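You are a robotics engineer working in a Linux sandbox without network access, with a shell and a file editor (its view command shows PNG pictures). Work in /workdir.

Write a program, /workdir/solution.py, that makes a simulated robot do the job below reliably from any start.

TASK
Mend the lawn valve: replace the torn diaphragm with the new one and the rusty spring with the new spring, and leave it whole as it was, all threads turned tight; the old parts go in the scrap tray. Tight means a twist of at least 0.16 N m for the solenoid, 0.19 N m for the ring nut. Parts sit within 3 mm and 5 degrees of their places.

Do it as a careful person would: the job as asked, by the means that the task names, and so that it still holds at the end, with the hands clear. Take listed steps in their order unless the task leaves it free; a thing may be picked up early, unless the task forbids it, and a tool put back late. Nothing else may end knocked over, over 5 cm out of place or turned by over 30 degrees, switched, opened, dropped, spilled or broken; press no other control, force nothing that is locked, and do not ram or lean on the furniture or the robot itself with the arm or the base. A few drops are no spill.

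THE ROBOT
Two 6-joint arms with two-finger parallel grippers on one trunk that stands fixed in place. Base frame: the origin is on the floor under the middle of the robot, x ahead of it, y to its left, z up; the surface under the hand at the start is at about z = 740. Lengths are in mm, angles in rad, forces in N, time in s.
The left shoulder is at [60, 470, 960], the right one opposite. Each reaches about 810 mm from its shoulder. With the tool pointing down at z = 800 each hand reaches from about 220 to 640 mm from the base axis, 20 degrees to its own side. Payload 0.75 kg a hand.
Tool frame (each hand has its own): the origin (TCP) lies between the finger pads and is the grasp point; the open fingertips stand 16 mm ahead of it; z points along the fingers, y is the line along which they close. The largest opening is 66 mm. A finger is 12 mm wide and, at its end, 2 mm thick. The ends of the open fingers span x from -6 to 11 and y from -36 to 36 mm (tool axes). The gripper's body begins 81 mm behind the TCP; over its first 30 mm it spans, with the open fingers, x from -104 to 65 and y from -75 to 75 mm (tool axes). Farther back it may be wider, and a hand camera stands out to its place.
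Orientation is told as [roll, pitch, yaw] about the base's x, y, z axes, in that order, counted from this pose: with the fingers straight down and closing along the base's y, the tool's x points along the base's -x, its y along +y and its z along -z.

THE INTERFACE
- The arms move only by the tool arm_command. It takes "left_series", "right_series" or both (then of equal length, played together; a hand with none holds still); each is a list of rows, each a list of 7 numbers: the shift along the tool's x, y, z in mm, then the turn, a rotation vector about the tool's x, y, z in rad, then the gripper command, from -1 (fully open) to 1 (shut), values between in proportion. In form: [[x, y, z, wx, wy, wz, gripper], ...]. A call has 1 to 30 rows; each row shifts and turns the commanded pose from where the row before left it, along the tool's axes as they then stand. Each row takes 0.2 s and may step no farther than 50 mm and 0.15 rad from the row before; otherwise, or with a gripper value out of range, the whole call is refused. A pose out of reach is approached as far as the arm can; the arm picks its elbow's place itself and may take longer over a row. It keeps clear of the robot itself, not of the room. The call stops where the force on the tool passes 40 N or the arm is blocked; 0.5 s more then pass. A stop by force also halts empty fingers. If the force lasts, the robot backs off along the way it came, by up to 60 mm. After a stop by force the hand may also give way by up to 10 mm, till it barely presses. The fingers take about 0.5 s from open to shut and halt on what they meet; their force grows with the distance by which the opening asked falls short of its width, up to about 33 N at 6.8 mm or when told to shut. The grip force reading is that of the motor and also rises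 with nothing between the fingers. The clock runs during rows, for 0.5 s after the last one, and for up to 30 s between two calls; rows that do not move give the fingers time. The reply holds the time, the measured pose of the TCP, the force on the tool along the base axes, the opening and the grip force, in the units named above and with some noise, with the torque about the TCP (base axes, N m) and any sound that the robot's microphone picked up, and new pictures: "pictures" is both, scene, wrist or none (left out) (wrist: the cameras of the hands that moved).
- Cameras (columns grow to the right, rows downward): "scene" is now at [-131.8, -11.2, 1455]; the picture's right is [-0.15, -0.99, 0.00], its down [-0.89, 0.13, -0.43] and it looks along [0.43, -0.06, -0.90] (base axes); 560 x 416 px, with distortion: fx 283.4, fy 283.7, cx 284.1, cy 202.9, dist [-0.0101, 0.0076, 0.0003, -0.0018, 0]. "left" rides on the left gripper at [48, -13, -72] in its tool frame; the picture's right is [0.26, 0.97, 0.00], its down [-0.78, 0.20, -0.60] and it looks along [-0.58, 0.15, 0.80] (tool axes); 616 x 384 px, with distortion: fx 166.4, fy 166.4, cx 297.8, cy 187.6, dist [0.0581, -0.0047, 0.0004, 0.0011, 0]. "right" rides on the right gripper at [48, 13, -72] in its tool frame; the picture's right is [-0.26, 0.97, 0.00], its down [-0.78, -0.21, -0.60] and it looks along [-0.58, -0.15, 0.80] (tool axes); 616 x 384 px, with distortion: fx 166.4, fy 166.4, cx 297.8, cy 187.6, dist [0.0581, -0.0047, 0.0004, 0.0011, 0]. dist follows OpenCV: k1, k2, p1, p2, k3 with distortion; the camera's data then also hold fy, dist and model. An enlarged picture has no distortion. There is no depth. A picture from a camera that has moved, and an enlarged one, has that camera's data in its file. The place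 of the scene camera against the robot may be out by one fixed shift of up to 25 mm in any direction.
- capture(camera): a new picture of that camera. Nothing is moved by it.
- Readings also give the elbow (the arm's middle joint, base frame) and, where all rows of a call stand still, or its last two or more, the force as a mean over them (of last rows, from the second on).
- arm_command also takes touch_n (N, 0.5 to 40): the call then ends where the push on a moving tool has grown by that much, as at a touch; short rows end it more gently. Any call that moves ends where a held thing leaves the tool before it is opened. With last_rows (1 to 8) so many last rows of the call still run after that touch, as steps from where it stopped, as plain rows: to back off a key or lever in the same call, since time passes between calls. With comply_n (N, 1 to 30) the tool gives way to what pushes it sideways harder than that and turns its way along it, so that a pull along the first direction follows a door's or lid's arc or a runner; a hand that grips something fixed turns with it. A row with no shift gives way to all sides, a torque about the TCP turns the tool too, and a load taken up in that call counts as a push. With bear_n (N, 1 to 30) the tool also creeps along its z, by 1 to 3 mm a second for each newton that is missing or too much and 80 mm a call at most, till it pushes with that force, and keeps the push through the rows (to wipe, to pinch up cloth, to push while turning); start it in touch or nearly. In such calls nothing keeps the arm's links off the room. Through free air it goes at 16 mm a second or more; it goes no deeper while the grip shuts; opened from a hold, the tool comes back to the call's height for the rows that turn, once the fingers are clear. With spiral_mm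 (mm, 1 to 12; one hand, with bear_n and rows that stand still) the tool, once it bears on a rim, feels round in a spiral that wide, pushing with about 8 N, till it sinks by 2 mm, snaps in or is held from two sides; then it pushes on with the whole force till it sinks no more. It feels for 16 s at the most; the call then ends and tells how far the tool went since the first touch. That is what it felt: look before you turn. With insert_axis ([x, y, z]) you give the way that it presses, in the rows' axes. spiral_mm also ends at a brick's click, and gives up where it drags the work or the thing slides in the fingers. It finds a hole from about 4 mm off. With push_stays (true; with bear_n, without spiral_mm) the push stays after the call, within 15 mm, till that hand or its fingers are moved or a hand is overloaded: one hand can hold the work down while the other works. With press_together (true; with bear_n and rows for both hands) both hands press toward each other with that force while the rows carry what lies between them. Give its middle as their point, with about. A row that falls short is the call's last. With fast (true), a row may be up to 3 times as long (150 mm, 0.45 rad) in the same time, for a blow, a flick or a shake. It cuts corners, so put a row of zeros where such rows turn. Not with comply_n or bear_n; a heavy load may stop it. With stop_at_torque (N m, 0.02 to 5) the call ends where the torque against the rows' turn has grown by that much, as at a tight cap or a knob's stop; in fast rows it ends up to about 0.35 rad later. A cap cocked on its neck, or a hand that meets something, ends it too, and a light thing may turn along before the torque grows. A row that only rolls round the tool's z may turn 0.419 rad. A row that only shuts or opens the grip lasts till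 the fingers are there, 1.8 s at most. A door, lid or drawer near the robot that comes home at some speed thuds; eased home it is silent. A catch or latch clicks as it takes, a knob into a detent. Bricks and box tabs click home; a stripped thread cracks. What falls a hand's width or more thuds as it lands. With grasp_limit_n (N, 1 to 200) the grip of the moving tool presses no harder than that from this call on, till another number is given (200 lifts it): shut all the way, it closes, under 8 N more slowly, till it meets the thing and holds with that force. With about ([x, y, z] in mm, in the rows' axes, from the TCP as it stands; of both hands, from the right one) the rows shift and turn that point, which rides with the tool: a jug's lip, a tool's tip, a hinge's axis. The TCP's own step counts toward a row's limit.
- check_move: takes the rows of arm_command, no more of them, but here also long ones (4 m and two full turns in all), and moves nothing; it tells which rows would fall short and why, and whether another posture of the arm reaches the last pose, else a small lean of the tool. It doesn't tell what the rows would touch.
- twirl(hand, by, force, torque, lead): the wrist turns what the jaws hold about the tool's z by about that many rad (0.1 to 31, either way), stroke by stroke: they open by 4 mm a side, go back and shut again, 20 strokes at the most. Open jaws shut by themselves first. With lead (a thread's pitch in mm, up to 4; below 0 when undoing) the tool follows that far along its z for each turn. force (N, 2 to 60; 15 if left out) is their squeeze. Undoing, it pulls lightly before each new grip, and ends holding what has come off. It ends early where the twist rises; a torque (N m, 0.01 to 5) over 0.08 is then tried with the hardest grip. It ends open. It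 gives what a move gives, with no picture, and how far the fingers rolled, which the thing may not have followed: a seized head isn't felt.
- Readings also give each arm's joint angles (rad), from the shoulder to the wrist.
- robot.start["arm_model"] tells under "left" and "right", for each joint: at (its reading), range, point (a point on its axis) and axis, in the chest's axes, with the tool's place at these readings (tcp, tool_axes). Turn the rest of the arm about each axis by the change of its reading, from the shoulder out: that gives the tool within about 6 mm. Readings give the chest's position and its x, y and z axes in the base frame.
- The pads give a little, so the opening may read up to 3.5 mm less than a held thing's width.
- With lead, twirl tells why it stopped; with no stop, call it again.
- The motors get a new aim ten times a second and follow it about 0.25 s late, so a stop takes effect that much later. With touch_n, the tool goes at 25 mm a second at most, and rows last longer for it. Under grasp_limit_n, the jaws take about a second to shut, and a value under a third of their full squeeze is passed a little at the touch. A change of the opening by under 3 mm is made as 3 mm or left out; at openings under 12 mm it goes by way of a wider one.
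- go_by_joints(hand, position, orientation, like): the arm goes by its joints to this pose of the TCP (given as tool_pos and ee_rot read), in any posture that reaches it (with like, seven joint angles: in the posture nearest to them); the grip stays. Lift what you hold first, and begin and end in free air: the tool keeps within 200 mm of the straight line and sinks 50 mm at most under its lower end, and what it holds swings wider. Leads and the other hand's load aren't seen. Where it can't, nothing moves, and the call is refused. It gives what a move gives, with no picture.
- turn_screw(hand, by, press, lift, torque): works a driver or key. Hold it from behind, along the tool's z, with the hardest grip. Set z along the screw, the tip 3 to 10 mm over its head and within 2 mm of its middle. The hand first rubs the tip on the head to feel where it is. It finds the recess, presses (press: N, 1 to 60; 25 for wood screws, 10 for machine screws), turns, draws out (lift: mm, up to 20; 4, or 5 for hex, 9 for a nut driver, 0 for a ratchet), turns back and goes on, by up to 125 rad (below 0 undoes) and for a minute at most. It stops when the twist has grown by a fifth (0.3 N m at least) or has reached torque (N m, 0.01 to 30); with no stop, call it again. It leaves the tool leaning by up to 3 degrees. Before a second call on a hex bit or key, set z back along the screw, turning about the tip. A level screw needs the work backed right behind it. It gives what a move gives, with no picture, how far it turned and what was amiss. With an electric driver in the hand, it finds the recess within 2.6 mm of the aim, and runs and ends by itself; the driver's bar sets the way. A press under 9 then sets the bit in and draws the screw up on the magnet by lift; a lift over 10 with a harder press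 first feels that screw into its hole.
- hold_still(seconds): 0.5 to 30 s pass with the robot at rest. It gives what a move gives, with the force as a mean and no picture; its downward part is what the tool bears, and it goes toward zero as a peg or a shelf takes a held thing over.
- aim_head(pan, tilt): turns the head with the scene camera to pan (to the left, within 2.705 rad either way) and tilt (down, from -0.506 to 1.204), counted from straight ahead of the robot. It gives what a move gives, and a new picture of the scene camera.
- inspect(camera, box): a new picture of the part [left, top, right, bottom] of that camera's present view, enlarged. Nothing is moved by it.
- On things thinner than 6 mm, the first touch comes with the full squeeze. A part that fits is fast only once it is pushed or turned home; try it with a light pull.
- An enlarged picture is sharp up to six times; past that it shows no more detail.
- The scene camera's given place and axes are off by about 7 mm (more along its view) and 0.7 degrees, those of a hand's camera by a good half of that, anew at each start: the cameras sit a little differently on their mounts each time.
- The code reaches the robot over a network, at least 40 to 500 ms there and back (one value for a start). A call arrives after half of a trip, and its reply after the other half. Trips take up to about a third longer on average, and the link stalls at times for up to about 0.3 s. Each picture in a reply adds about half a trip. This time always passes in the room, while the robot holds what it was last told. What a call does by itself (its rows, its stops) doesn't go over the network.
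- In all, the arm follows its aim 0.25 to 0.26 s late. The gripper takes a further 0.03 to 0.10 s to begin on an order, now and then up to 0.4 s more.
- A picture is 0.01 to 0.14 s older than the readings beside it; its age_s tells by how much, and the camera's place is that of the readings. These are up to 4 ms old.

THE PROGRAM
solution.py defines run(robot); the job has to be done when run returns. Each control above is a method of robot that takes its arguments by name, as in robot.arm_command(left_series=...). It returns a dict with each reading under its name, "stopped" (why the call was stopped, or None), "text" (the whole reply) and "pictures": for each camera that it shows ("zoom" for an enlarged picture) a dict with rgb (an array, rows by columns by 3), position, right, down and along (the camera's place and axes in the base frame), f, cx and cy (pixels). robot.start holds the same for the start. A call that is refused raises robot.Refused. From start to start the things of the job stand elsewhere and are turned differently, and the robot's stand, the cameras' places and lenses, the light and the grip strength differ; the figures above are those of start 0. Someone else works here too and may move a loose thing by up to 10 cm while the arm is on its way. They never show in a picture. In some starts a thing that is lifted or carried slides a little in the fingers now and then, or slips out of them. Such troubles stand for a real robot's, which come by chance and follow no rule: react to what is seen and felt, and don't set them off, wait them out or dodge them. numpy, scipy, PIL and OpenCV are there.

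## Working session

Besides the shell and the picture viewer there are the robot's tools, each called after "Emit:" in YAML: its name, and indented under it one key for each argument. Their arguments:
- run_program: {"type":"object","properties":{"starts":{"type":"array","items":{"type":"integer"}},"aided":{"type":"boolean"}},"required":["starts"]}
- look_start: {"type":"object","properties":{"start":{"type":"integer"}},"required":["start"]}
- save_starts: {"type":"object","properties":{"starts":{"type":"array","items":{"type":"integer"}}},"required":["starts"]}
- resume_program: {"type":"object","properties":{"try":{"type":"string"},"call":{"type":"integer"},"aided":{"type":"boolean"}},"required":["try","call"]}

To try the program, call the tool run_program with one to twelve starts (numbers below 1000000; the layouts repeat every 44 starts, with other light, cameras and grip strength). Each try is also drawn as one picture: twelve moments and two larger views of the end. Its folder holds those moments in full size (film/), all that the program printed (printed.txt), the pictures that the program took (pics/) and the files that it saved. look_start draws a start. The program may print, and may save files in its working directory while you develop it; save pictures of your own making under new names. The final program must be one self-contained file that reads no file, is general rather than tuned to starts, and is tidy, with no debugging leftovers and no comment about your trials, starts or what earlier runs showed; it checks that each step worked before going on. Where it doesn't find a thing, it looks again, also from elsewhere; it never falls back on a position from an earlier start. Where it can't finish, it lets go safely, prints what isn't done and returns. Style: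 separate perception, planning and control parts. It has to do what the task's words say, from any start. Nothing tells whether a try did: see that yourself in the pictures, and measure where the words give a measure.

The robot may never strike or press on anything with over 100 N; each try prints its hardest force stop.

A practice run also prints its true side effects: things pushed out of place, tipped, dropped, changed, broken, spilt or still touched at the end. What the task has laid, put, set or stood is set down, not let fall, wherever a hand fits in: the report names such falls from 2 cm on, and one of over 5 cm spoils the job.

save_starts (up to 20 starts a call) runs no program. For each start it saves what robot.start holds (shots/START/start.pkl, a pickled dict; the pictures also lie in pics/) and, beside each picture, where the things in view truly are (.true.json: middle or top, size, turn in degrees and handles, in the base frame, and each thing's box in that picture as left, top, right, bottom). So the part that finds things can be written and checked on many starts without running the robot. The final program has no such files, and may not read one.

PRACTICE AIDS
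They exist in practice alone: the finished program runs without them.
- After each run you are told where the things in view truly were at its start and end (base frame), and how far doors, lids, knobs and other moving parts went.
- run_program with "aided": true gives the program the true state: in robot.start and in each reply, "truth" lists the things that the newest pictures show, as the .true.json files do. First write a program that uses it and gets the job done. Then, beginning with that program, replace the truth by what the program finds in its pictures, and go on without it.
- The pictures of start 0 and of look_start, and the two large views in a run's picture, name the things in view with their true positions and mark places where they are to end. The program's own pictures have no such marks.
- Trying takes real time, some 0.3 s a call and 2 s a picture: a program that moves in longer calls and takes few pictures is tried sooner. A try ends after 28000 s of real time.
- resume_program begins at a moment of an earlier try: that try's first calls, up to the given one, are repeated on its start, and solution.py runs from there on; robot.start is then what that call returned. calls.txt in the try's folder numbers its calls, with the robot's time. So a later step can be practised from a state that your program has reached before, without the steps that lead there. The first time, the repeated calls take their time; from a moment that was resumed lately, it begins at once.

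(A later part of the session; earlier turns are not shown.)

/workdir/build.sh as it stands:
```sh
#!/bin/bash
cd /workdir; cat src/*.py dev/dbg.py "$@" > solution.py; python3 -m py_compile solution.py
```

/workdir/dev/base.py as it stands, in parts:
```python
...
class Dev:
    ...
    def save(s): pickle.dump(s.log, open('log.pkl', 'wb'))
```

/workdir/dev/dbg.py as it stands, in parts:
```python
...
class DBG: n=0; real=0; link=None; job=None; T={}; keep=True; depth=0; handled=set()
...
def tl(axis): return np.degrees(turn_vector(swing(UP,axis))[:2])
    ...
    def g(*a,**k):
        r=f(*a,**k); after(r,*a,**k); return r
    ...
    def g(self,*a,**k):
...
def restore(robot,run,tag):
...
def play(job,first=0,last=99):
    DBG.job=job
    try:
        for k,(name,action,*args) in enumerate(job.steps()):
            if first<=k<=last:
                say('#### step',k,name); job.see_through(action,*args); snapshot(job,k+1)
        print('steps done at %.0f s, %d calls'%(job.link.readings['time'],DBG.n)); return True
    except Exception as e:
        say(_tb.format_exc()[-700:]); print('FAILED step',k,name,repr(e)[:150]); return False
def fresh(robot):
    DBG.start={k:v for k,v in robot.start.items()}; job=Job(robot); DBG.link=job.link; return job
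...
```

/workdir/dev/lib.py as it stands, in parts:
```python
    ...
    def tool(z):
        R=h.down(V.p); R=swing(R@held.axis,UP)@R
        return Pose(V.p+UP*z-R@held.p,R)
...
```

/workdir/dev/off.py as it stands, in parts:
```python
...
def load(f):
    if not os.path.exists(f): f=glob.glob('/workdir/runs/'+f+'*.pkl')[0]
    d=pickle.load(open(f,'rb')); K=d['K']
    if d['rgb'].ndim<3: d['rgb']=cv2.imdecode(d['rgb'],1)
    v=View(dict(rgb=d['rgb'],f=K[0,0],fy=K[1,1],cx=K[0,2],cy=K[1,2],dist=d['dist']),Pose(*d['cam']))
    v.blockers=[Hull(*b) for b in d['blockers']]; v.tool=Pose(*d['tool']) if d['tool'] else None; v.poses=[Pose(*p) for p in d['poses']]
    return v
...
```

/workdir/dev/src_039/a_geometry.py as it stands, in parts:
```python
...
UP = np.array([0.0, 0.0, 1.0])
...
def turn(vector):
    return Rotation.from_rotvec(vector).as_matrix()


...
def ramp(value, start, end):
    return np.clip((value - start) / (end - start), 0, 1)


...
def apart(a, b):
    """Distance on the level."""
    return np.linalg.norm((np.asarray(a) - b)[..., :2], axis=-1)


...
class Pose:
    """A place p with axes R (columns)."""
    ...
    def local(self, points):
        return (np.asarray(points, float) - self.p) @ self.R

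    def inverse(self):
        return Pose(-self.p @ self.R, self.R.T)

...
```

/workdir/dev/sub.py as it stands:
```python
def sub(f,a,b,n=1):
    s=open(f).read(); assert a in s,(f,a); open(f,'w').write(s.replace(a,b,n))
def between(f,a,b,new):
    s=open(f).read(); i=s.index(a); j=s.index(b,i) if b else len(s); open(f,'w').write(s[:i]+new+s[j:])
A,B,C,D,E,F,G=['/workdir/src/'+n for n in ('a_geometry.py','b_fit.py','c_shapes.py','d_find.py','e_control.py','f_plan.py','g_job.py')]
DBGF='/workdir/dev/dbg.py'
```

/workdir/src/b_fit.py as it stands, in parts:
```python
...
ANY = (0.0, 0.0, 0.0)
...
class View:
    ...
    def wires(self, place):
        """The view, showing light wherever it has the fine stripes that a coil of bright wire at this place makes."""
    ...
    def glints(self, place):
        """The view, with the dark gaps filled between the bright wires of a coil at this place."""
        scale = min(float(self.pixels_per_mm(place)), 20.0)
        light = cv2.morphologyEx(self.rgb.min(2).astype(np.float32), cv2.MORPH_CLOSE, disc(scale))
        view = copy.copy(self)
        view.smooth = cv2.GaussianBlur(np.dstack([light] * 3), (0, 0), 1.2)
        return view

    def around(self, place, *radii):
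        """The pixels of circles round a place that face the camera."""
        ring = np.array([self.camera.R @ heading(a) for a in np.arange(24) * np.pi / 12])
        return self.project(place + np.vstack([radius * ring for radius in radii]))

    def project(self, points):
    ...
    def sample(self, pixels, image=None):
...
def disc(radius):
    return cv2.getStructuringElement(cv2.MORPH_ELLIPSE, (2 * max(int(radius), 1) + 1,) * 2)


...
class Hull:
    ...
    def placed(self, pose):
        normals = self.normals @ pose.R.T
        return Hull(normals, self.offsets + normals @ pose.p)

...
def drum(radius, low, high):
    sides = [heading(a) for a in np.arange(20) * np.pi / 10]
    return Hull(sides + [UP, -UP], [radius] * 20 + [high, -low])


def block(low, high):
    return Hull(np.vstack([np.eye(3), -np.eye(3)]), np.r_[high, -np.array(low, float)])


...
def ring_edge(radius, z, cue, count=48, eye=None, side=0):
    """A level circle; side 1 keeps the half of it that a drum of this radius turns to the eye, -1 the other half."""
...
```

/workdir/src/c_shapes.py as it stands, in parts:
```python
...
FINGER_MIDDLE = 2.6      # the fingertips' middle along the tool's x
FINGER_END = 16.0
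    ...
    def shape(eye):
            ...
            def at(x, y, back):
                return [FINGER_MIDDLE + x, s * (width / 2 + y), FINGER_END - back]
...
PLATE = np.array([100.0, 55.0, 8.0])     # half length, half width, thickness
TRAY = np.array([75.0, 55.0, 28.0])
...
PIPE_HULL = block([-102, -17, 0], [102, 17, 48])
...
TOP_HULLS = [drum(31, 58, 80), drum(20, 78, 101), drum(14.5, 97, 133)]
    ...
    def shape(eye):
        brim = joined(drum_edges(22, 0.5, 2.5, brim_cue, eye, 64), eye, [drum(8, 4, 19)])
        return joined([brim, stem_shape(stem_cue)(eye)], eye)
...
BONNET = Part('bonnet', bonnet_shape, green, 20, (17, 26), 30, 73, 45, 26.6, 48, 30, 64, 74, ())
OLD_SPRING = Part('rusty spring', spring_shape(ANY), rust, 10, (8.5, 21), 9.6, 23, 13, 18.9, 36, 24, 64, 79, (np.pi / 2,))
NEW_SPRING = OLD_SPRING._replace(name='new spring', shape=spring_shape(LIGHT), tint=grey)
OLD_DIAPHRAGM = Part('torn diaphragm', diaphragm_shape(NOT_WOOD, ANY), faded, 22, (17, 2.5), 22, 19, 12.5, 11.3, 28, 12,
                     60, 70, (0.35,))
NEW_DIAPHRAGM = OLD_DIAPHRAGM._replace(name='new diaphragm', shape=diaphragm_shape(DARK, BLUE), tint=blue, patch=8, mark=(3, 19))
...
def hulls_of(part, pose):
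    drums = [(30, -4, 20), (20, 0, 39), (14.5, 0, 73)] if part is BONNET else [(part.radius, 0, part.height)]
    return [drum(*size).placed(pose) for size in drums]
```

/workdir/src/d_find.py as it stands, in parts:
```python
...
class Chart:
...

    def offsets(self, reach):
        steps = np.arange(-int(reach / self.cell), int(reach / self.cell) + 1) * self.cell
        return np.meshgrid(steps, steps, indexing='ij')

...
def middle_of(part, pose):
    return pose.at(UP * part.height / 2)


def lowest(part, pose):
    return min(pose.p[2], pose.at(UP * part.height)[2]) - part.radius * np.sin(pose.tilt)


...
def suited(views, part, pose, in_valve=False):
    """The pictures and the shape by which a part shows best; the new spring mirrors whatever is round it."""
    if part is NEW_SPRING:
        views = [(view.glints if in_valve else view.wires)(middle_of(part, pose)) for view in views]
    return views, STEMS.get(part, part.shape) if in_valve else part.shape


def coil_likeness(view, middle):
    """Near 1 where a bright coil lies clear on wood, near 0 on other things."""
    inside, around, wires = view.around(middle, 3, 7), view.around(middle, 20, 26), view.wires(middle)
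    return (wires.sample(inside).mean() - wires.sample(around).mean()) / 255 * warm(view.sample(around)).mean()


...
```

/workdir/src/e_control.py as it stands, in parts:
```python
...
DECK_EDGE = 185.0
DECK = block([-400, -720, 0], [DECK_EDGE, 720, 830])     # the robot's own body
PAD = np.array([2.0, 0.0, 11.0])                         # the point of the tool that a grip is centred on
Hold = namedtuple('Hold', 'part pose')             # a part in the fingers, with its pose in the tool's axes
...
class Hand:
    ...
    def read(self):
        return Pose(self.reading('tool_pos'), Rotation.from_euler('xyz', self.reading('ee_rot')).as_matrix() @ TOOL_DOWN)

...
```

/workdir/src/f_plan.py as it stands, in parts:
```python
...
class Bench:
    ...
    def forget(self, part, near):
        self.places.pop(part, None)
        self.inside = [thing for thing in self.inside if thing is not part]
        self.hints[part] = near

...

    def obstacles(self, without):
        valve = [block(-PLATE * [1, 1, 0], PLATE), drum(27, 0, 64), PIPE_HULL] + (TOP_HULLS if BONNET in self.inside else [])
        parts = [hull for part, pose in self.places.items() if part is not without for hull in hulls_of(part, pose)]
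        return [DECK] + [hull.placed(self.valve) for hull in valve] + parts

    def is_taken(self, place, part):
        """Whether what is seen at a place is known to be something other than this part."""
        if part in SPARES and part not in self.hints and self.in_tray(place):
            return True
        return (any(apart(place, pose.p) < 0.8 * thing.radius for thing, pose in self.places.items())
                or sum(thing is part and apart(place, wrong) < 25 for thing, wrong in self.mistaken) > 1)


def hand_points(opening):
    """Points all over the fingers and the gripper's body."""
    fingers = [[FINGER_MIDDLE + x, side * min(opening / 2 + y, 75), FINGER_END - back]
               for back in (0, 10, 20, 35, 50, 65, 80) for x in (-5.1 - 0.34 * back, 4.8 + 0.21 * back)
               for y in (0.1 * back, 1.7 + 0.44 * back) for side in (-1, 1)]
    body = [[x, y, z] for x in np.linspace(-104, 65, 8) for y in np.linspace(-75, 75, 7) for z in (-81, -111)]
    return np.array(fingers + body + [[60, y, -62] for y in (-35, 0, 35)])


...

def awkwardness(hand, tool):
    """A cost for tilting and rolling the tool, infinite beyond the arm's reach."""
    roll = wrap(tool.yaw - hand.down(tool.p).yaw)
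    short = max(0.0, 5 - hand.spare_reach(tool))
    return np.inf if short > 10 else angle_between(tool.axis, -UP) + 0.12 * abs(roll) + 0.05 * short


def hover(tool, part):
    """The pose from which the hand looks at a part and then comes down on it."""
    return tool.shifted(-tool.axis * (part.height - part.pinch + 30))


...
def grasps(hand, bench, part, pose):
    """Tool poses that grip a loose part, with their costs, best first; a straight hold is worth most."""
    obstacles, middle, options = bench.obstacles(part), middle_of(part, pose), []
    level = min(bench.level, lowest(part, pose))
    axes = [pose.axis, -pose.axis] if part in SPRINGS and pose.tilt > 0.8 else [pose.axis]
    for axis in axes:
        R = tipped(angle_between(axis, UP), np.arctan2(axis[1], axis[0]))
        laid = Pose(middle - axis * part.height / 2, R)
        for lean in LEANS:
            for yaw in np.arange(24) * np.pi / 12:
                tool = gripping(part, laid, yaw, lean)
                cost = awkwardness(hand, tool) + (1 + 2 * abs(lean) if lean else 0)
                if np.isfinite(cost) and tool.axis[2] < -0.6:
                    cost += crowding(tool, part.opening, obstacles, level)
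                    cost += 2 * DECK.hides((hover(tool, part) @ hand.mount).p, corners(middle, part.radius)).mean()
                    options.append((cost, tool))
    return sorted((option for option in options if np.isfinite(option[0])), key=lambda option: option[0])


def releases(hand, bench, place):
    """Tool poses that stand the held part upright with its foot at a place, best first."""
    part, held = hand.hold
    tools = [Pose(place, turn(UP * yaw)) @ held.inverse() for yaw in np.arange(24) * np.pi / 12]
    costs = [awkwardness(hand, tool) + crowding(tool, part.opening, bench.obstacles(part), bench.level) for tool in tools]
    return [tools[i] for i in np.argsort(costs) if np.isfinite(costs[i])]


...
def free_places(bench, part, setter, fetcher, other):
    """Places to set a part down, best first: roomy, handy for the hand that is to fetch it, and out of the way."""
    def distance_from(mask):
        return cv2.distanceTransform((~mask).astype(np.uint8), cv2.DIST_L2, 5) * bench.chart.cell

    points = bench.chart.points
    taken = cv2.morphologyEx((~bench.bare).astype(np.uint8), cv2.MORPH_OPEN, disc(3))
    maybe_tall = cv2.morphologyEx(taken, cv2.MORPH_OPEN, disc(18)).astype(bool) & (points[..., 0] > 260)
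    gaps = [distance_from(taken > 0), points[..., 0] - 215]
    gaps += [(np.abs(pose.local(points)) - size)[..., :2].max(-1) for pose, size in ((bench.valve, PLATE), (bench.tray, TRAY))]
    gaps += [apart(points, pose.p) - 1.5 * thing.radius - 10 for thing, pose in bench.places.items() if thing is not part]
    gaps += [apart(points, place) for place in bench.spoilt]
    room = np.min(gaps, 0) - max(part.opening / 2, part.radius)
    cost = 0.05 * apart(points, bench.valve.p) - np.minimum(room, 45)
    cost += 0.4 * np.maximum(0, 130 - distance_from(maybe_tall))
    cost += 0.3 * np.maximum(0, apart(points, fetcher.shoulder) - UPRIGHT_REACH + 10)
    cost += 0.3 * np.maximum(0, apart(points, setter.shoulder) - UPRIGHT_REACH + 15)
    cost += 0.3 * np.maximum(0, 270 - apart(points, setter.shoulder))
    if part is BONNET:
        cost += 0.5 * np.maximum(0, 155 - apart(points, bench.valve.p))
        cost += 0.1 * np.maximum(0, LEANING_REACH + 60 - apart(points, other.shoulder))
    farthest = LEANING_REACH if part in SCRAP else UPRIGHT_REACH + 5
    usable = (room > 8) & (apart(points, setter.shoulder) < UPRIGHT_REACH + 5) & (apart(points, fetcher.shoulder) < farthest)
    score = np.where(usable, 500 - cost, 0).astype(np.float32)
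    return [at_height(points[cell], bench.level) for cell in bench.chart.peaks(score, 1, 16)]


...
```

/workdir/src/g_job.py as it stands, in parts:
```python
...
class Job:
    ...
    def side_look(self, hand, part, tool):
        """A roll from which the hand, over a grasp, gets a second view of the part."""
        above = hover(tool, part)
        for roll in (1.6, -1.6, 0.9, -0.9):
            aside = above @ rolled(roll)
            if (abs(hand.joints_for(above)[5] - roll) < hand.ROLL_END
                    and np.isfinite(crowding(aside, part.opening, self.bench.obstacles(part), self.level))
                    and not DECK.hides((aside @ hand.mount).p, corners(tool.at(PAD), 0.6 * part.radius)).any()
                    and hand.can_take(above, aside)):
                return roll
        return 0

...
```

```bash
cd /workdir && cat > /tmp/e4.py <<'E'
exec(open('/workdir/dev/sub.py').read())
sub(D,'''    def offsets(self, reach):''','''    def cells(self, places):
        index = np.round((places[:, :2] - self.points[0, 0, :2]) / self.cell).astype(int)
        return tuple(index.clip(0, np.array(self.points.shape[:2]) - 1).T)

    def distance_from(self, mask):
        return cv2.distanceTransform((~mask).astype(np.uint8), cv2.DIST_L2, 5) * self.cell

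    def offsets(self, reach):''')
between(F,'    def obstacles(self, without):','    def is_taken(','''    def fixture_gaps(self):
        """How far each place of the chart is from the valve and from the tray."""
        return [(np.abs(pose.local(self.chart.points)) - size)[..., :2].max(-1)
                for pose, size in ((self.valve, PLATE), (self.tray, TRAY))]

    @property
    def clutter(self):
        """How high an unknown thing may stand at each place of the chart: the wider it is, the higher."""
        unknown = (self.sightings <= 0.45 * self.looks) & (self.chart.points[..., 0] > DECK_EDGE + 60)
        unknown &= np.min(self.fixture_gaps(), 0) > 25
        depth = self.chart.distance_from(cv2.morphologyEx(unknown.astype(np.uint8), cv2.MORPH_OPEN, disc(3)) == 0)
        return np.minimum(4.5 * depth, 270)

''')
between(F,'def hand_points(','def awkwardness(','''class Room:
    """What a hand has to keep clear of while it handles a part."""
    BODY = np.array([[x, y, z] for x in np.linspace(-104, 65, 8) for y in np.linspace(-75, 75, 7) for z in (-81, -111)]
                    + [[60, y, -62] for y in (-35, 0, 35)] + [[x, y, -200] for x in (-45, 45) for y in (-45, 45)])

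    def __init__(self, bench, part):
        self.chart, self.clutter, self.level = bench.chart, bench.level + bench.clutter, bench.level
        if part in bench.places:
            self.level = min(self.level, lowest(part, bench.places[part]))
        valve = [block(-PLATE * [1, 1, 0], PLATE), drum(27, 0, 64), PIPE_HULL] + (TOP_HULLS if BONNET in bench.inside else [])
        self.hulls = [DECK.placed(Pose([-6, 0, 0]))] + [hull.placed(bench.valve) for hull in valve]
        self.hulls += [hull for thing, pose in bench.places.items() if thing is not part for hull in hulls_of(thing, pose)]
        self.fingers = np.array([[FINGER_MIDDLE + x, side * min(part.opening / 2 + y, 75), FINGER_END - back]
                                 for back in (0, 10, 20, 35, 50, 65, 80) for x in (-5.1 - 0.34 * back, 4.8 + 0.21 * back)
                                 for y in (0.1 * back, 1.7 + 0.44 * back) for side in (-1, 1)])

    def crowding(self, tool):
        """A cost that grows as the hand comes near the bench or a thing on it, and is infinite where it would hit one."""
        body = tool.at(self.BODY)
        points = np.vstack([tool.at(self.fingers), body])
        gap = min([hull.gap(points) for hull in self.hulls] + [2 * (points[:, 2].min() - self.level) + 6])
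        doubt = ramp((self.clutter[self.chart.cells(body)] - body[:, 2]).max(), -10, 60)
        return np.inf if gap < 0 else 3 * max(0.0, 1 - gap / 20) ** 2 + 1.2 * doubt


''')
sub(F,'''    obstacles, middle, options = bench.obstacles(part), middle_of(part, pose), []
    level = min(bench.level, lowest(part, pose))
''','''    room, middle, options = Room(bench, part), middle_of(part, pose), []
''')
sub(F,"cost += crowding(tool, part.opening, obstacles, level)","cost += room.crowding(tool)")
sub(F,'''    tools = [Pose(place, turn(UP * yaw)) @ held.inverse() for yaw in np.arange(24) * np.pi / 12]
    costs = [awkwardness(hand, tool) + crowding(tool, part.opening, bench.obstacles(part), bench.level) for tool in tools]''','''    room, tools = Room(bench, part), [Pose(place, turn(UP * yaw)) @ held.inverse() for yaw in np.arange(24) * np.pi / 12]
    costs = [awkwardness(hand, tool) + room.crowding(tool) for tool in tools]''')
between(F,'''    def distance_from(mask):''','''    gaps += [apart(points, pose.p) - 1.5''','''    points, distance_from = bench.chart.points, bench.chart.distance_from
    taken = cv2.morphologyEx((~bench.bare).astype(np.uint8), cv2.MORPH_OPEN, disc(3))
    maybe_tall = cv2.morphologyEx(taken, cv2.MORPH_OPEN, disc(18)).astype(bool) & (points[..., 0] > 260)
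    gaps = [distance_from(taken > 0), points[..., 0] - DECK_EDGE - 30] + bench.fixture_gaps()
''')
sub(G,"np.isfinite(crowding(aside, part.opening, self.bench.obstacles(part), self.level))","np.isfinite(room.crowding(aside))")
sub(G,"        above = hover(tool, part)\n","        above, room = hover(tool, part), Room(self.bench, part)\n")
E
python3 /tmp/e4.py; cat > dev/an29.py <<'E'
import glob,sys,os
os.chdir('/tmp')
exec(''.join(open(f).read() for f in sorted(glob.glob('/workdir/src/*.py')))+open('/workdir/dev/dbg.py').read())
ims=[]
for s in (3,30,43,9,29,2):
    st=_pk.load(open('/workdir/runs/039_start%d/stash_6.pkl'%s,'rb'))
    class R: start=st['start']
    job=restore(R,'039_start%d'%s,6); b=job.bench
    im=np.dstack([b.clutter.clip(0,255),b.bare*90,b.bare*0]).astype(np.uint8)
    for p in list(b.places.values())+[b.valve,b.tray]: i,j=b.chart.cells(p.p[None]); cv2.circle(im,(int(j[0]),int(i[0])),2,(255,255,255),-1)
    ims.append(im[::-1,::-1])
    if s==3:
        h=job.hands[0]; ax=np.array([np.sin(.675),0,-np.cos(.675)]); h.hold=Hold(NEW_DIAPHRAGM,Pose(PAD-ax*12.5,np.column_stack([np.cross([0,1,0],ax),[0,1,0],ax])))
        print([(tl(-t.axis).round().tolist()) for t in releases(h,b,np.array([468,288,b.level]))[:4]]); h.hold=None
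        t0=_time.time(); print([(round(c,1),tl(-t.axis).round().tolist()) for c,t in grasps(h,b,NEW_DIAPHRAGM,b.places[NEW_DIAPHRAGM])[:5]],_time.time()-t0)
_Im.fromarray(np.vstack([np.hstack(ims[:3]),np.hstack(ims[3:])])).save('/workdir/view/a.png')
E
python3 dev/an29.py; cat > dev/an30.py <<'E'
exec(open('/workdir/dev/off.py').read())
for f in sorted(glob.glob('/workdir/runs/0[34][92]_*/z_*seated_new_spring0.pkl')):
    v=load(f); P=v.poses[0]; g=v.glints(P.p); px=v.project(P.at(ring_edge(8.5,21,ANY).points))
    print(f.split('/')[-2],f.split('z_')[1][:4],'%.2f'%(np.percentile(g.sample(px)[:,0],25)/np.percentile(v.smooth.mean(-1),90)),'%.2f'%(v.wires(P.p).sample(v.around(middle_of(NEW_SPRING,P),7,9)).mean()/255),end=' | ')
E
python3 dev/an30.py
```

```text
[[-19.0, 33.0], [-27.0, 27.0], [-33.0, 19.0], [-37.0, 10.0]]
[(np.float64(5.5), [-7.0, 19.0]), (np.float64(5.5), [2.0, 18.0]), (np.float64(6.1), [-8.0, 30.0]), (np.float64(6.2), [-7.0, 19.0]), (np.float64(6.2), [4.0, 30.0])] 0.07505321502685547
039_start0 0373 0.72 0.96 | 039_start2 0456 0.84 1.00 | 039_start29 0470 0.59 0.99 | 039_start30 0437 0.85 1.00 | 039_start39 0438 0.92 1.00 | 039_start4 0385 0.53 1.00 | 039_start43 0547 1.01 1.00 | 039_start5 0433 0.66 1.00 | 039_start6 0414 0.66 0.99 | 039_start9 0445 0.54 1.00 | 042_start3 0334 0.16 0.35 | 042_start3 0480 0.76 0.98 | 
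```

View /workdir/view/a.png

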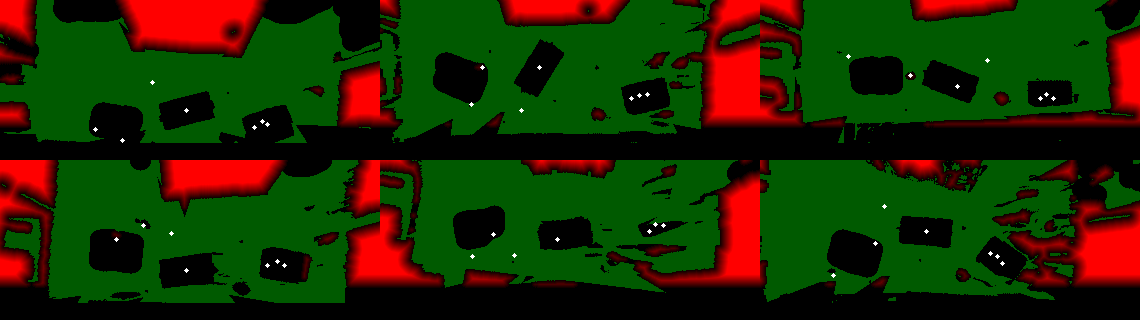

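```bash
cd /workdir && cat > /tmp/e5.py <<'E'
exec(open('/workdir/dev/sub.py').read())
sub(D,'''    if part is NEW_SPRING:
        return in_valve or coil_likeness(view, middle_of(part, pose)) > 0.45
''','''    middle = middle_of(part, pose)
    if part is NEW_SPRING and in_valve:
        return view.wires(middle).sample(view.around(middle, 7, 9)).mean() > 0.7 * 255
    if part is NEW_SPRING:
        return coil_likeness(view, middle) > 0.45
''')
E
python3 /tmp/e5.py; cat > dev/r1.py <<'E'
def run(robot):
    job=fresh(robot)
    if not play(job,0,3): return
    for k,part in ((4,OLD_SPRING),(5,OLD_DIAPHRAGM)):
        job.bench.forget(part,job.bench.valve.p)
        if not play(job,k,k): return
    play(job,6)
E
sed -i "s/        print('steps done at %.0f s, %d calls'%(job.link.readings\['time'\],DBG.n)); return True/        say('steps done'); return True/" dev/dbg.py; ./build.sh dev/r1.py
```

```text
(no output)
```

Emit:
run_program:
  starts: [70,74,45,54,55,60,67,71,79,81,56,57]
  aided: true

```text
start 70: the program ran to its end; ended at 802 s after 578 calls; force stops 0; side effects: none; picture: runs/043_start70/film.png
truly, at the start (base frame, mm): lawn valve body middle [357.0, -49.0, 775.0], turned -153.0 degrees; new diaphragm middle [317.0, 274.0, 758.0], turned -38.0 degrees; new spring middle [392.0, 217.0, 760.0], turned -34.0 degrees; valve bonnet middle [357.0, -49.0, 823.0], turned -153.0 degrees; solenoid middle [357.0, -49.0, 856.0], turned -153.0 degrees; ring nut middle [357.0, -49.0, 810.0], turned -153.0 degrees; scrap top [346.0, -392.0, 744.0], turned -90.0 degrees; diffuser middle [260.0, -200.0, 752.0], turned -79.0 degrees; valve spares board middle [355.0, 252.0, 744.0], turned -90.0 degrees; scrap tray middle [346.0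, -392.0, 754.0], turned -90.0 degrees
truly, at the end (base frame, mm): lawn valve body middle [356.0, -49.0, 775.0], turned -153.0 degrees; new diaphragm middle [356.0, -49.0, 809.0], turned -60.0 degrees; valve bonnet middle [356.0, -49.0, 823.0], turned -153.0 degrees; solenoid middle [356.0, -49.0, 856.0], turned -153.0 degrees; ring nut middle [356.0, -49.0, 810.0], turned -32.0 degrees; torn diaphragm middle [331.0, -368.0, 754.0], turned 110.0 degrees; rusty spring middle [332.0, -435.0, 755.0], turned 132.0 degrees; scrap top [346.0, -399.0, 744.0], turned -89.0 degrees; scrap tray middle [346.0, -399.0, 754.0], turned -89.0 degrees; diffuser middle [460.0, -520.0, 752.0], turned -4.0 degrees; valve spares board middle [355.0, 252.0, 744.0], turned -90.0 degrees; carbon mini cartridge middle [580.0, -560.0, 783.0], turned 10.0 degrees; diffuser middle [260.0, -200.0, 752.0], turned -79.0 degrees

start 74: the program ran to its end; ended at 976 s after 619 calls; force stops 0; side effects: none; picture: runs/043_start74/film.png
truly, at the start (base frame, mm): lawn valve body middle [488.0, 124.0, 775.0], turned -32.0 degrees; new diaphragm middle [496.0, 349.0, 756.0], turned 95.0 degrees; new spring middle [357.0, 394.0, 750.0], turned 71.0 degrees; valve bonnet middle [488.0, 124.0, 823.0], turned -32.0 degrees; solenoid middle [488.0, 124.0, 856.0], turned -32.0 degrees; ring nut middle [488.0, 124.0, 810.0], turned -32.0 degrees; scrap top [382.0, -281.0, 744.0], turned -77.0 degrees; diffuser middle [310.0, -100.0, 752.0], turned -79.0 degrees; valve spares board middle [454.0, 434.0, 744.0], turned -111.0 degrees; scrap tray middle [382.0, -281.0, 754.0], turned -77.0 degrees
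truly, at the end (base frame, mm): lawn valve body middle [488.0, 124.0, 775.0], turned -32.0 degrees; new spring middle [488.0, 125.0, 815.0], turned -72.0 degrees; valve bonnet middle [488.0, 124.0, 823.0], turned -32.0 degrees; solenoid middle [488.0, 124.0, 856.0], turned -32.0 degrees; ring nut middle [488.0, 124.0, 810.0], turned 89.0 degrees; torn diaphragm middle [366.0, -249.0, 754.0], turned 2.0 degrees; rusty spring middle [388.0, -311.0, 755.0], turned -3.0 degrees; scrap top [384.0, -281.0, 744.0], turned -78.0 degrees; valve spares board middle [454.0, 434.0, 744.0], turned -111.0 degrees; diffuser middle [510.0, -420.0, 752.0], turned -4.0 degrees; scrap tray middle [384.0, -281.0, 754.0], turned -78.0 degrees; carbon mini cartridge middle [630.0, -460.0, 783.0], turned 10.0 degrees; diffuser middle [310.0, -100.0, 752.0], turned -79.0 degrees

start 45: the program ran to its end; ended at 811 s after 610 calls; force stops 0; side effects: none; picture: runs/043_start45/film.png
truly, at the start (base frame, mm): lawn valve body middle [462.0, 32.0, 775.0], turned -113.0 degrees; new diaphragm middle [529.0, 254.0, 758.0], turned -5.0 degrees; new spring middle [375.0, 265.0, 751.0], turned -139.0 degrees; valve bonnet middle [462.0, 32.0, 823.0], turned -113.0 degrees; solenoid middle [462.0, 32.0, 856.0], turned -113.0 degrees; ring nut middle [462.0, 32.0, 810.0], turned -113.0 degrees; scrap top [493.0, -335.0, 744.0], turned -101.0 degrees; diffuser middle [360.0, -150.0, 752.0], turned -79.0 degrees; scrap tray middle [493.0, -335.0, 754.0], turned -101.0 degrees
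truly, at the end (base frame, mm): lawn valve body middle [441.0, 54.0, 775.0], turned -109.0 degrees; new diaphragm middle [441.0, 55.0, 809.0], turned 3.0 degrees; new spring middle [441.0, 54.0, 815.0], turned -127.0 degrees; valve bonnet middle [442.0, 54.0, 823.0], turned -108.0 degrees; solenoid middle [442.0, 54.0, 856.0], turned -108.0 degrees; ring nut middle [441.0, 54.0, 810.0], turned -6.0 degrees; torn diaphragm middle [482.0, -365.0, 754.0], turned -143.0 degrees; rusty spring middle [489.0, -332.0, 755.0], turned -138.0 degrees; scrap top [495.0, -335.0, 744.0], turned -101.0 degrees; valve spares board middle [470.0, 330.0, 744.0], turned -90.0 degrees; scrap tray middle [495.0, -335.0, 754.0], turned -101.0 degrees; diffuser middle [560.0, -470.0, 752.0], turned -4.0 degrees; diffuser middle [360.0, -150.0, 752.0], turned -79.0 degrees; carbon mini cartridge middle [680.0, -510.0, 783.0], turned 10.0 degrees

start 54: the program ran to its end; ended at 793 s after 753 calls; force stops 0; side effects: none; picture: runs/043_start54/film.png
truly, at the start (base frame, mm): lawn valve body middle [407.0, -16.0, 775.0], turned -86.0 degrees; new diaphragm middle [480.0, 249.0, 750.0], turned -92.0 degrees; new spring middle [489.0, 392.0, 751.0], turned 33.0 degrees; valve bonnet middle [407.0, -16.0, 823.0], turned -86.0 degrees; solenoid middle [407.0, -16.0, 856.0], turned -86.0 degrees; ring nut middle [407.0, -16.0, 810.0], turned -86.0 degrees; scrap top [294.0, -274.0, 744.0], turned -110.0 degrees; diffuser middle [260.0, -100.0, 752.0], turned -79.0 degrees; scrap tray middle [294.0, -274.0, 754.0], turned -110.0 degrees; valve spares board middle [379.0, 421.0, 744.0], turned -107.0 degrees; diffuser middle [460.0, -420.0, 752.0], turned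 -4.0 degrees; leaflet middle [690.0, 24.0, 873.0], turned -91.0 degrees
truly, at the end (base frame, mm): lawn valve body middle [407.0, -16.0, 775.0], turned -86.0 degrees; valve bonnet middle [407.0, -16.0, 823.0], turned -86.0 degrees; solenoid middle [407.0, -16.0, 856.0], turned -86.0 degrees; ring nut middle [407.0, -16.0, 810.0], turned 34.0 degrees; torn diaphragm middle [294.0, -241.0, 754.0], turned -44.0 degrees; rusty spring middle [271.0, -303.0, 755.0], turned -44.0 degrees; scrap top [294.0, -274.0, 744.0], turned -110.0 degrees; valve spares board middle [379.0, 421.0, 744.0], turned -107.0 degrees; diffuser middle [460.0, -420.0, 752.0], turned -4.0 degrees; scrap tray middle [294.0, -274.0, 754.0], turned -110.0 degrees; carbon mini cartridge middle [580.0, -460.0, 783.0], turned 10.0 degrees; diffuser middle [260.0, -100.0, 752.0], turned -79.0 degrees
Trying again: the right hand did not get within [-1.3 -0.9 -8.3] mm of its place.
Trying again: the right hand did not get within [-0.7 -1.5  2.1] mm of its place.

start 55: the program ran to its end; ended at 789 s after 589 calls; force stops 0; side effects: none; picture: runs/043_start55/film.png
truly, at the start (base frame, mm): lawn valve body middle [364.0, 81.0, 775.0], turned -130.0 degrees; new diaphragm middle [453.0, 273.0, 756.0], turned -144.0 degrees; new spring middle [400.0, 244.0, 750.0], turned -168.0 degrees; valve bonnet middle [364.0, 81.0, 823.0], turned -130.0 degrees; solenoid middle [364.0, 81.0, 856.0], turned -130.0 degrees; ring nut middle [364.0, 81.0, 810.0], turned -130.0 degrees; scrap top [332.0, -247.0, 744.0], turned -76.0 degrees; diffuser middle [260.0, -100.0, 752.0], turned -79.0 degrees; scrap tray middle [332.0, -247.0, 754.0], turned -76.0 degrees; valve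 spares board middle [376.0, 351.0, 744.0], turned -82.0 degrees; diffuser middle [460.0, -420.0, 752.0], turned -4.0 degrees; leaflet middle [694.0, 46.0, 873.0], turned -82.0 degrees
truly, at the end (base frame, mm): lawn valve body middle [364.0, 81.0, 775.0], turned -130.0 degrees; new spring middle [364.0, 82.0, 815.0], turned 27.0 degrees; valve bonnet middle [365.0, 81.0, 823.0], turned -131.0 degrees; solenoid middle [365.0, 81.0, 856.0], turned -131.0 degrees; ring nut middle [364.0, 81.0, 810.0], turned -28.0 degrees; torn diaphragm middle [310.0, -221.0, 754.0], turned 165.0 degrees; rusty spring middle [340.0, -277.0, 755.0], turned -116.0 degrees; scrap top [333.0, -245.0, 744.0], turned -76.0 degrees; valve spares board middle [376.0, 351.0, 744.0], turned -82.0 degrees; diffuser middle [460.0, -420.0, 752.0], turned -4.0 degrees; scrap tray middle [333.0, -245.0, 754.0], turned -76.0 degrees; carbon mini cartridge middle [580.0, -460.0, 783.0], turned 10.0 degrees; diffuser middle [260.0, -100.0, 752.0], turned -79.0 degrees

start 60: the program ran to its end; ended at 706 s after 616 calls; force stops 0; side effects: none; picture: runs/043_start60/film.png
truly, at the start (base frame, mm): lawn valve body middle [462.0, 34.0, 775.0], turned -116.0 degrees; new diaphragm middle [542.0, 377.0, 750.0], turned -16.0 degrees; new spring middle [309.0, 251.0, 760.0], turned 14.0 degrees; valve bonnet middle [462.0, 34.0, 823.0], turned -116.0 degrees; solenoid middle [462.0, 34.0, 856.0], turned -116.0 degrees; ring nut middle [462.0, 34.0, 810.0], turned -116.0 degrees; scrap top [343.0, -279.0, 744.0], turned -83.0 degrees; diffuser middle [310.0, -150.0, 752.0], turned -79.0 degrees; valve spares board middle [389.0, 296.0, 744.0], turned -113.0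 degrees; scrap tray middle [343.0, -279.0, 754.0], turned -83.0 degrees; leaflet middle [732.0, -12.0, 873.0], turned -103.0 degrees
truly, at the end (base frame, mm): lawn valve body middle [442.0, 55.0, 775.0], turned -116.0 degrees; new spring middle [441.0, 55.0, 815.0], turned 46.0 degrees; valve bonnet middle [442.0, 55.0, 823.0], turned -116.0 degrees; solenoid middle [442.0, 55.0, 856.0], turned -116.0 degrees; ring nut middle [442.0, 55.0, 810.0], turned -2.0 degrees; torn diaphragm middle [343.0, -314.0, 754.0], turned -176.0 degrees; rusty spring middle [335.0, -256.0, 755.0], turned -106.0 degrees; scrap top [345.0, -278.0, 744.0], turned -83.0 degrees; scrap tray middle [345.0, -278.0, 754.0], turned -83.0 degrees; valve spares board middle [389.0, 296.0, 744.0], turned -113.0 degrees; diffuser middle [510.0, -470.0, 752.0], turned -4.0 degrees; carbon mini cartridge middle [630.0, -510.0, 783.0], turned 10.0 degrees; diffuser middle [310.0, -150.0, 752.0], turned -79.0 degrees

start 67: the program ran to its end; ended at 699 s after 667 calls; force stops 0; side effects: none; picture: runs/043_start67/film.png
truly, at the start (base frame, mm): lawn valve body middle [430.0, -32.0, 775.0], turned -89.0 degrees; new diaphragm middle [436.0, 312.0, 758.0], turned -171.0 degrees; new spring middle [338.0, 324.0, 751.0], turned -89.0 degrees; valve bonnet middle [430.0, -32.0, 823.0], turned -89.0 degrees; solenoid middle [430.0, -32.0, 856.0], turned -89.0 degrees; ring nut middle [430.0, -32.0, 810.0], turned -89.0 degrees; scrap top [361.0, -345.0, 744.0], turned -57.0 degrees; diffuser middle [310.0, -150.0, 752.0], turned -79.0 degrees; scrap tray middle [361.0, -345.0, 754.0], turned -57.0 degrees; diffuser middle [510.0, -470.0, 752.0], turned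 -4.0 degrees; valve spares board middle [459.0, 328.0, 744.0], turned -86.0 degrees; leaflet middle [752.0, 4.0, 873.0], turned -95.0 degrees
truly, at the end (base frame, mm): lawn valve body middle [430.0, -33.0, 775.0], turned -89.0 degrees; new spring middle [429.0, -33.0, 815.0], turned -142.0 degrees; valve bonnet middle [430.0, -32.0, 823.0], turned -133.0 degrees; solenoid middle [430.0, -32.0, 856.0], turned -133.0 degrees; ring nut middle [430.0, -33.0, 810.0], turned -56.0 degrees; torn diaphragm middle [364.0, -378.0, 754.0], turned -73.0 degrees; rusty spring middle [334.0, -323.0, 755.0], turned -60.0 degrees; scrap top [361.0, -345.0, 744.0], turned -57.0 degrees; scrap tray middle [361.0, -345.0, 754.0], turned -57.0 degrees; diffuser middle [510.0, -470.0, 752.0], turned -4.0 degrees; valve spares board middle [459.0, 328.0, 744.0], turned -86.0 degrees; carbon mini cartridge middle [630.0, -510.0, 783.0], turned 10.0 degrees; diffuser middle [310.0, -150.0, 752.0], turned -79.0 degrees

start 71: the program ran to its end; ended at 744 s after 683 calls; force stops 0; side effects: none; picture: runs/043_start71/film.png
truly, at the start (base frame, mm): lawn valve body middle [434.0, -55.0, 775.0], turned -125.0 degrees; new diaphragm middle [304.0, 343.0, 758.0], turned -121.0 degrees; new spring middle [490.0, 212.0, 751.0], turned -29.0 degrees; valve bonnet middle [434.0, -55.0, 823.0], turned -125.0 degrees; solenoid middle [434.0, -55.0, 856.0], turned -125.0 degrees; ring nut middle [434.0, -55.0, 810.0], turned -125.0 degrees; scrap top [372.0, -290.0, 744.0], turned -94.0 degrees; valve spares board middle [348.0, 289.0, 744.0], turned -64.0 degrees; diffuser middle [260.0, -200.0, 752.0], turned -79.0 degrees; scrap tray middle [372.0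, -290.0, 754.0], turned -94.0 degrees; leaflet middle [702.0, -75.0, 873.0], turned -89.0 degrees
truly, at the end (base frame, mm): lawn valve body middle [434.0, -55.0, 775.0], turned -125.0 degrees; new diaphragm middle [434.0, -55.0, 809.0], turned -20.0 degrees; new spring middle [433.0, -56.0, 815.0], turned -57.0 degrees; valve bonnet middle [434.0, -55.0, 823.0], turned -125.0 degrees; solenoid middle [434.0, -55.0, 856.0], turned -125.0 degrees; ring nut middle [434.0, -55.0, 810.0], turned -2.0 degrees; torn diaphragm middle [359.0, -267.0, 754.0], turned -60.0 degrees; rusty spring middle [363.0, -331.0, 755.0], turned -60.0 degrees; scrap top [374.0, -296.0, 744.0], turned -94.0 degrees; diffuser middle [460.0, -520.0, 752.0], turned -4.0 degrees; scrap tray middle [374.0, -296.0, 754.0], turned -94.0 degrees; valve spares board middle [348.0, 289.0, 744.0], turned -64.0 degrees; carbon mini cartridge middle [580.0, -560.0, 783.0], turned 10.0 degrees; diffuser middle [260.0, -200.0, 752.0], turned -79.0 degrees
Trying again: something is in the way of the new spring.
Trying again: something is in the way of the new spring.

start 79: the program ran to its end; ended at 778 s after 554 calls; force stops 0; side effects: none; picture: runs/043_start79/film.png
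truly, at the start (base frame, mm): lawn valve body middle [447.0, -93.0, 775.0], turned -134.0 degrees; new diaphragm middle [265.0, 273.0, 758.0], turned 83.0 degrees; new spring middle [322.0, 279.0, 760.0], turned -157.0 degrees; valve bonnet middle [447.0, -93.0, 823.0], turned -134.0 degrees; solenoid middle [447.0, -93.0, 856.0], turned -134.0 degrees; ring nut middle [447.0, -93.0, 810.0], turned -134.0 degrees; scrap top [423.0, -314.0, 744.0], turned -99.0 degrees; valve spares board middle [320.0, 275.0, 744.0], turned -77.0 degrees; diffuser middle [260.0, -200.0, 752.0], turned -79.0 degrees; scrap tray middle [423.0, -314.0, 754.0], turned -99.0 degrees; leaflet middle [704.0, -31.0, 873.0], turned -94.0 degrees
truly, at the end (base frame, mm): lawn valve body middle [447.0, -93.0, 775.0], turned -134.0 degrees; new diaphragm middle [446.0, -93.0, 809.0], turned -33.0 degrees; new spring middle [447.0, -93.0, 815.0], turned 65.0 degrees; valve bonnet middle [447.0, -93.0, 823.0], turned -133.0 degrees; solenoid middle [447.0, -93.0, 856.0], turned -133.0 degrees; ring nut middle [447.0, -93.0, 810.0], turned -12.0 degrees; torn diaphragm middle [409.0, -281.0, 754.0], turned -143.0 degrees; rusty spring middle [409.0, -342.0, 755.0], turned -78.0 degrees; scrap top [423.0, -314.0, 744.0], turned -98.0 degrees; diffuser middle [460.0, -520.0, 752.0], turned -4.0 degrees; scrap tray middle [423.0, -314.0, 754.0], turned -98.0 degrees; valve spares board middle [320.0, 275.0, 744.0], turned -77.0 degrees; carbon mini cartridge middle [580.0, -560.0, 783.0], turned 10.0 degrees; diffuser middle [260.0, -200.0, 752.0], turned -79.0 degrees

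start 81: the program ran to its end; ended at 783 s after 585 calls; force stops 0; side effects: none; picture: runs/043_start81/film.png
truly, at the start (base frame, mm): lawn valve body middle [447.0, 24.0, 775.0], turned -76.0 degrees; new diaphragm middle [301.0, 373.0, 758.0], turned -37.0 degrees; new spring middle [512.0, 476.0, 751.0], turned 164.0 degrees; valve bonnet middle [447.0, 24.0, 823.0], turned -76.0 degrees; solenoid middle [447.0, 24.0, 856.0], turned -76.0 degrees; ring nut middle [447.0, 24.0, 810.0], turned -76.0 degrees; scrap top [417.0, -231.0, 744.0], turned -101.0 degrees; diffuser middle [310.0, -50.0, 752.0], turned -79.0 degrees; scrap tray middle [417.0, -231.0, 754.0], turned -101.0 degrees; valve spares board middle [337.0, 374.0, 744.0], turned -108.0 degrees; diffuser middle [510.0, -370.0, 752.0], turned -4.0 degrees
truly, at the end (base frame, mm): lawn valve body middle [432.0, 41.0, 775.0], turned -77.0 degrees; new diaphragm middle [432.0, 41.0, 809.0], turned 2.0 degrees; valve bonnet middle [431.0, 42.0, 823.0], turned -76.0 degrees; solenoid middle [431.0, 42.0, 856.0], turned -76.0 degrees; ring nut middle [432.0, 41.0, 810.0], turned 42.0 degrees; torn diaphragm middle [397.0, -200.0, 754.0], turned -168.0 degrees; rusty spring middle [402.0, -259.0, 755.0], turned 177.0 degrees; scrap top [417.0, -231.0, 744.0], turned -101.0 degrees; valve spares board middle [337.0, 374.0, 744.0], turned -108.0 degrees; diffuser middle [510.0, -370.0, 752.0], turned -4.0 degrees; scrap tray middle [417.0, -231.0, 754.0], turned -101.0 degrees; carbon mini cartridge middle [630.0, -410.0, 783.0], turned 10.0 degrees

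start 56: the program ran to its end; ended at 714 s after 580 calls; force stops 0; side effects: none; picture: runs/043_start56/film.png
truly, at the start (base frame, mm): lawn valve body middle [371.0, 191.0, 775.0], turned -20.0 degrees; new diaphragm middle [274.0, 350.0, 755.0], turned 20.0 degrees; new spring middle [363.0, 376.0, 760.0], turned -129.0 degrees; valve bonnet middle [371.0, 191.0, 823.0], turned -20.0 degrees; solenoid middle [371.0, 191.0, 856.0], turned -20.0 degrees; ring nut middle [371.0, 191.0, 810.0], turned -20.0 degrees; scrap top [294.0, -230.0, 744.0], turned -54.0 degrees; diffuser middle [210.0, -50.0, 752.0], turned -79.0 degrees; scrap tray middle [294.0, -230.0, 754.0], turned -54.0 degrees; leaflet middle [629.0, 79.0, 873.0], turned -98.0 degrees; valve spares board middle [315.0, 442.0, 744.0], turned -97.0 degrees; diffuser middle [410.0, -370.0, 752.0], turned -4.0 degrees
truly, at the end (base frame, mm): lawn valve body middle [370.0, 191.0, 775.0], turned -20.0 degrees; new diaphragm middle [371.0, 191.0, 809.0], turned -94.0 degrees; new spring middle [371.0, 191.0, 815.0], turned 142.0 degrees; valve bonnet middle [370.0, 191.0, 823.0], turned -21.0 degrees; solenoid middle [370.0, 191.0, 856.0], turned -21.0 degrees; ring nut middle [370.0, 191.0, 810.0], turned 100.0 degrees; torn diaphragm middle [273.0, -204.0, 754.0], turned -45.0 degrees; rusty spring middle [314.0, -252.0, 755.0], turned 12.0 degrees; scrap top [298.0, -226.0, 744.0], turned -54.0 degrees; valve spares board middle [315.0, 442.0, 744.0], turned -97.0 degrees; diffuser middle [410.0, -370.0, 752.0], turned -4.0 degrees; carbon mini cartridge middle [530.0, -410.0, 783.0], turned 10.0 degrees; scrap tray middle [298.0, -226.0, 754.0], turned -54.0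 degrees

start 57: the program ran to its end; ended at 615 s after 563 calls; force stops 0; side effects: none; picture: runs/043_start57/film.png
truly, at the start (base frame, mm): lawn valve body middle [383.0, 137.0, 775.0], turned -87.0 degrees; new diaphragm middle [508.0, 316.0, 754.0], turned 57.0 degrees; new spring middle [378.0, 338.0, 760.0], turned 4.0 degrees; valve bonnet middle [383.0, 137.0, 823.0], turned -87.0 degrees; solenoid middle [383.0, 137.0, 856.0], turned -87.0 degrees; ring nut middle [383.0, 137.0, 810.0], turned -87.0 degrees; scrap top [342.0, -200.0, 744.0], turned -109.0 degrees; diffuser middle [310.0, -50.0, 752.0], turned -79.0 degrees; scrap tray middle [342.0, -200.0, 754.0], turned -109.0 degrees; valve spares board middle [444.0, 403.0, 744.0], turned -100.0 degrees; diffuser middle [510.0, -370.0, 752.0], turned -4.0 degrees
truly, at the end (base frame, mm): lawn valve body middle [383.0, 138.0, 775.0], turned -87.0 degrees; new spring middle [383.0, 139.0, 815.0], turned 41.0 degrees; valve bonnet middle [383.0, 138.0, 823.0], turned -87.0 degrees; solenoid middle [383.0, 138.0, 856.0], turned -87.0 degrees; ring nut middle [383.0, 138.0, 810.0], turned 38.0 degrees; torn diaphragm middle [348.0, -162.0, 754.0], turned 169.0 degrees; rusty spring middle [329.0, -221.0, 755.0], turned -171.0 degrees; scrap top [348.0, -194.0, 744.0], turned -109.0 degrees; valve spares board middle [444.0, 403.0, 744.0], turned -100.0 degrees; diffuser middle [510.0, -370.0, 752.0], turned -4.0 degrees; scrap tray middle [348.0, -194.0, 754.0], turned -109.0 degrees; carbon mini cartridge middle [630.0, -410.0, 783.0], turned 10.0 degrees
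```

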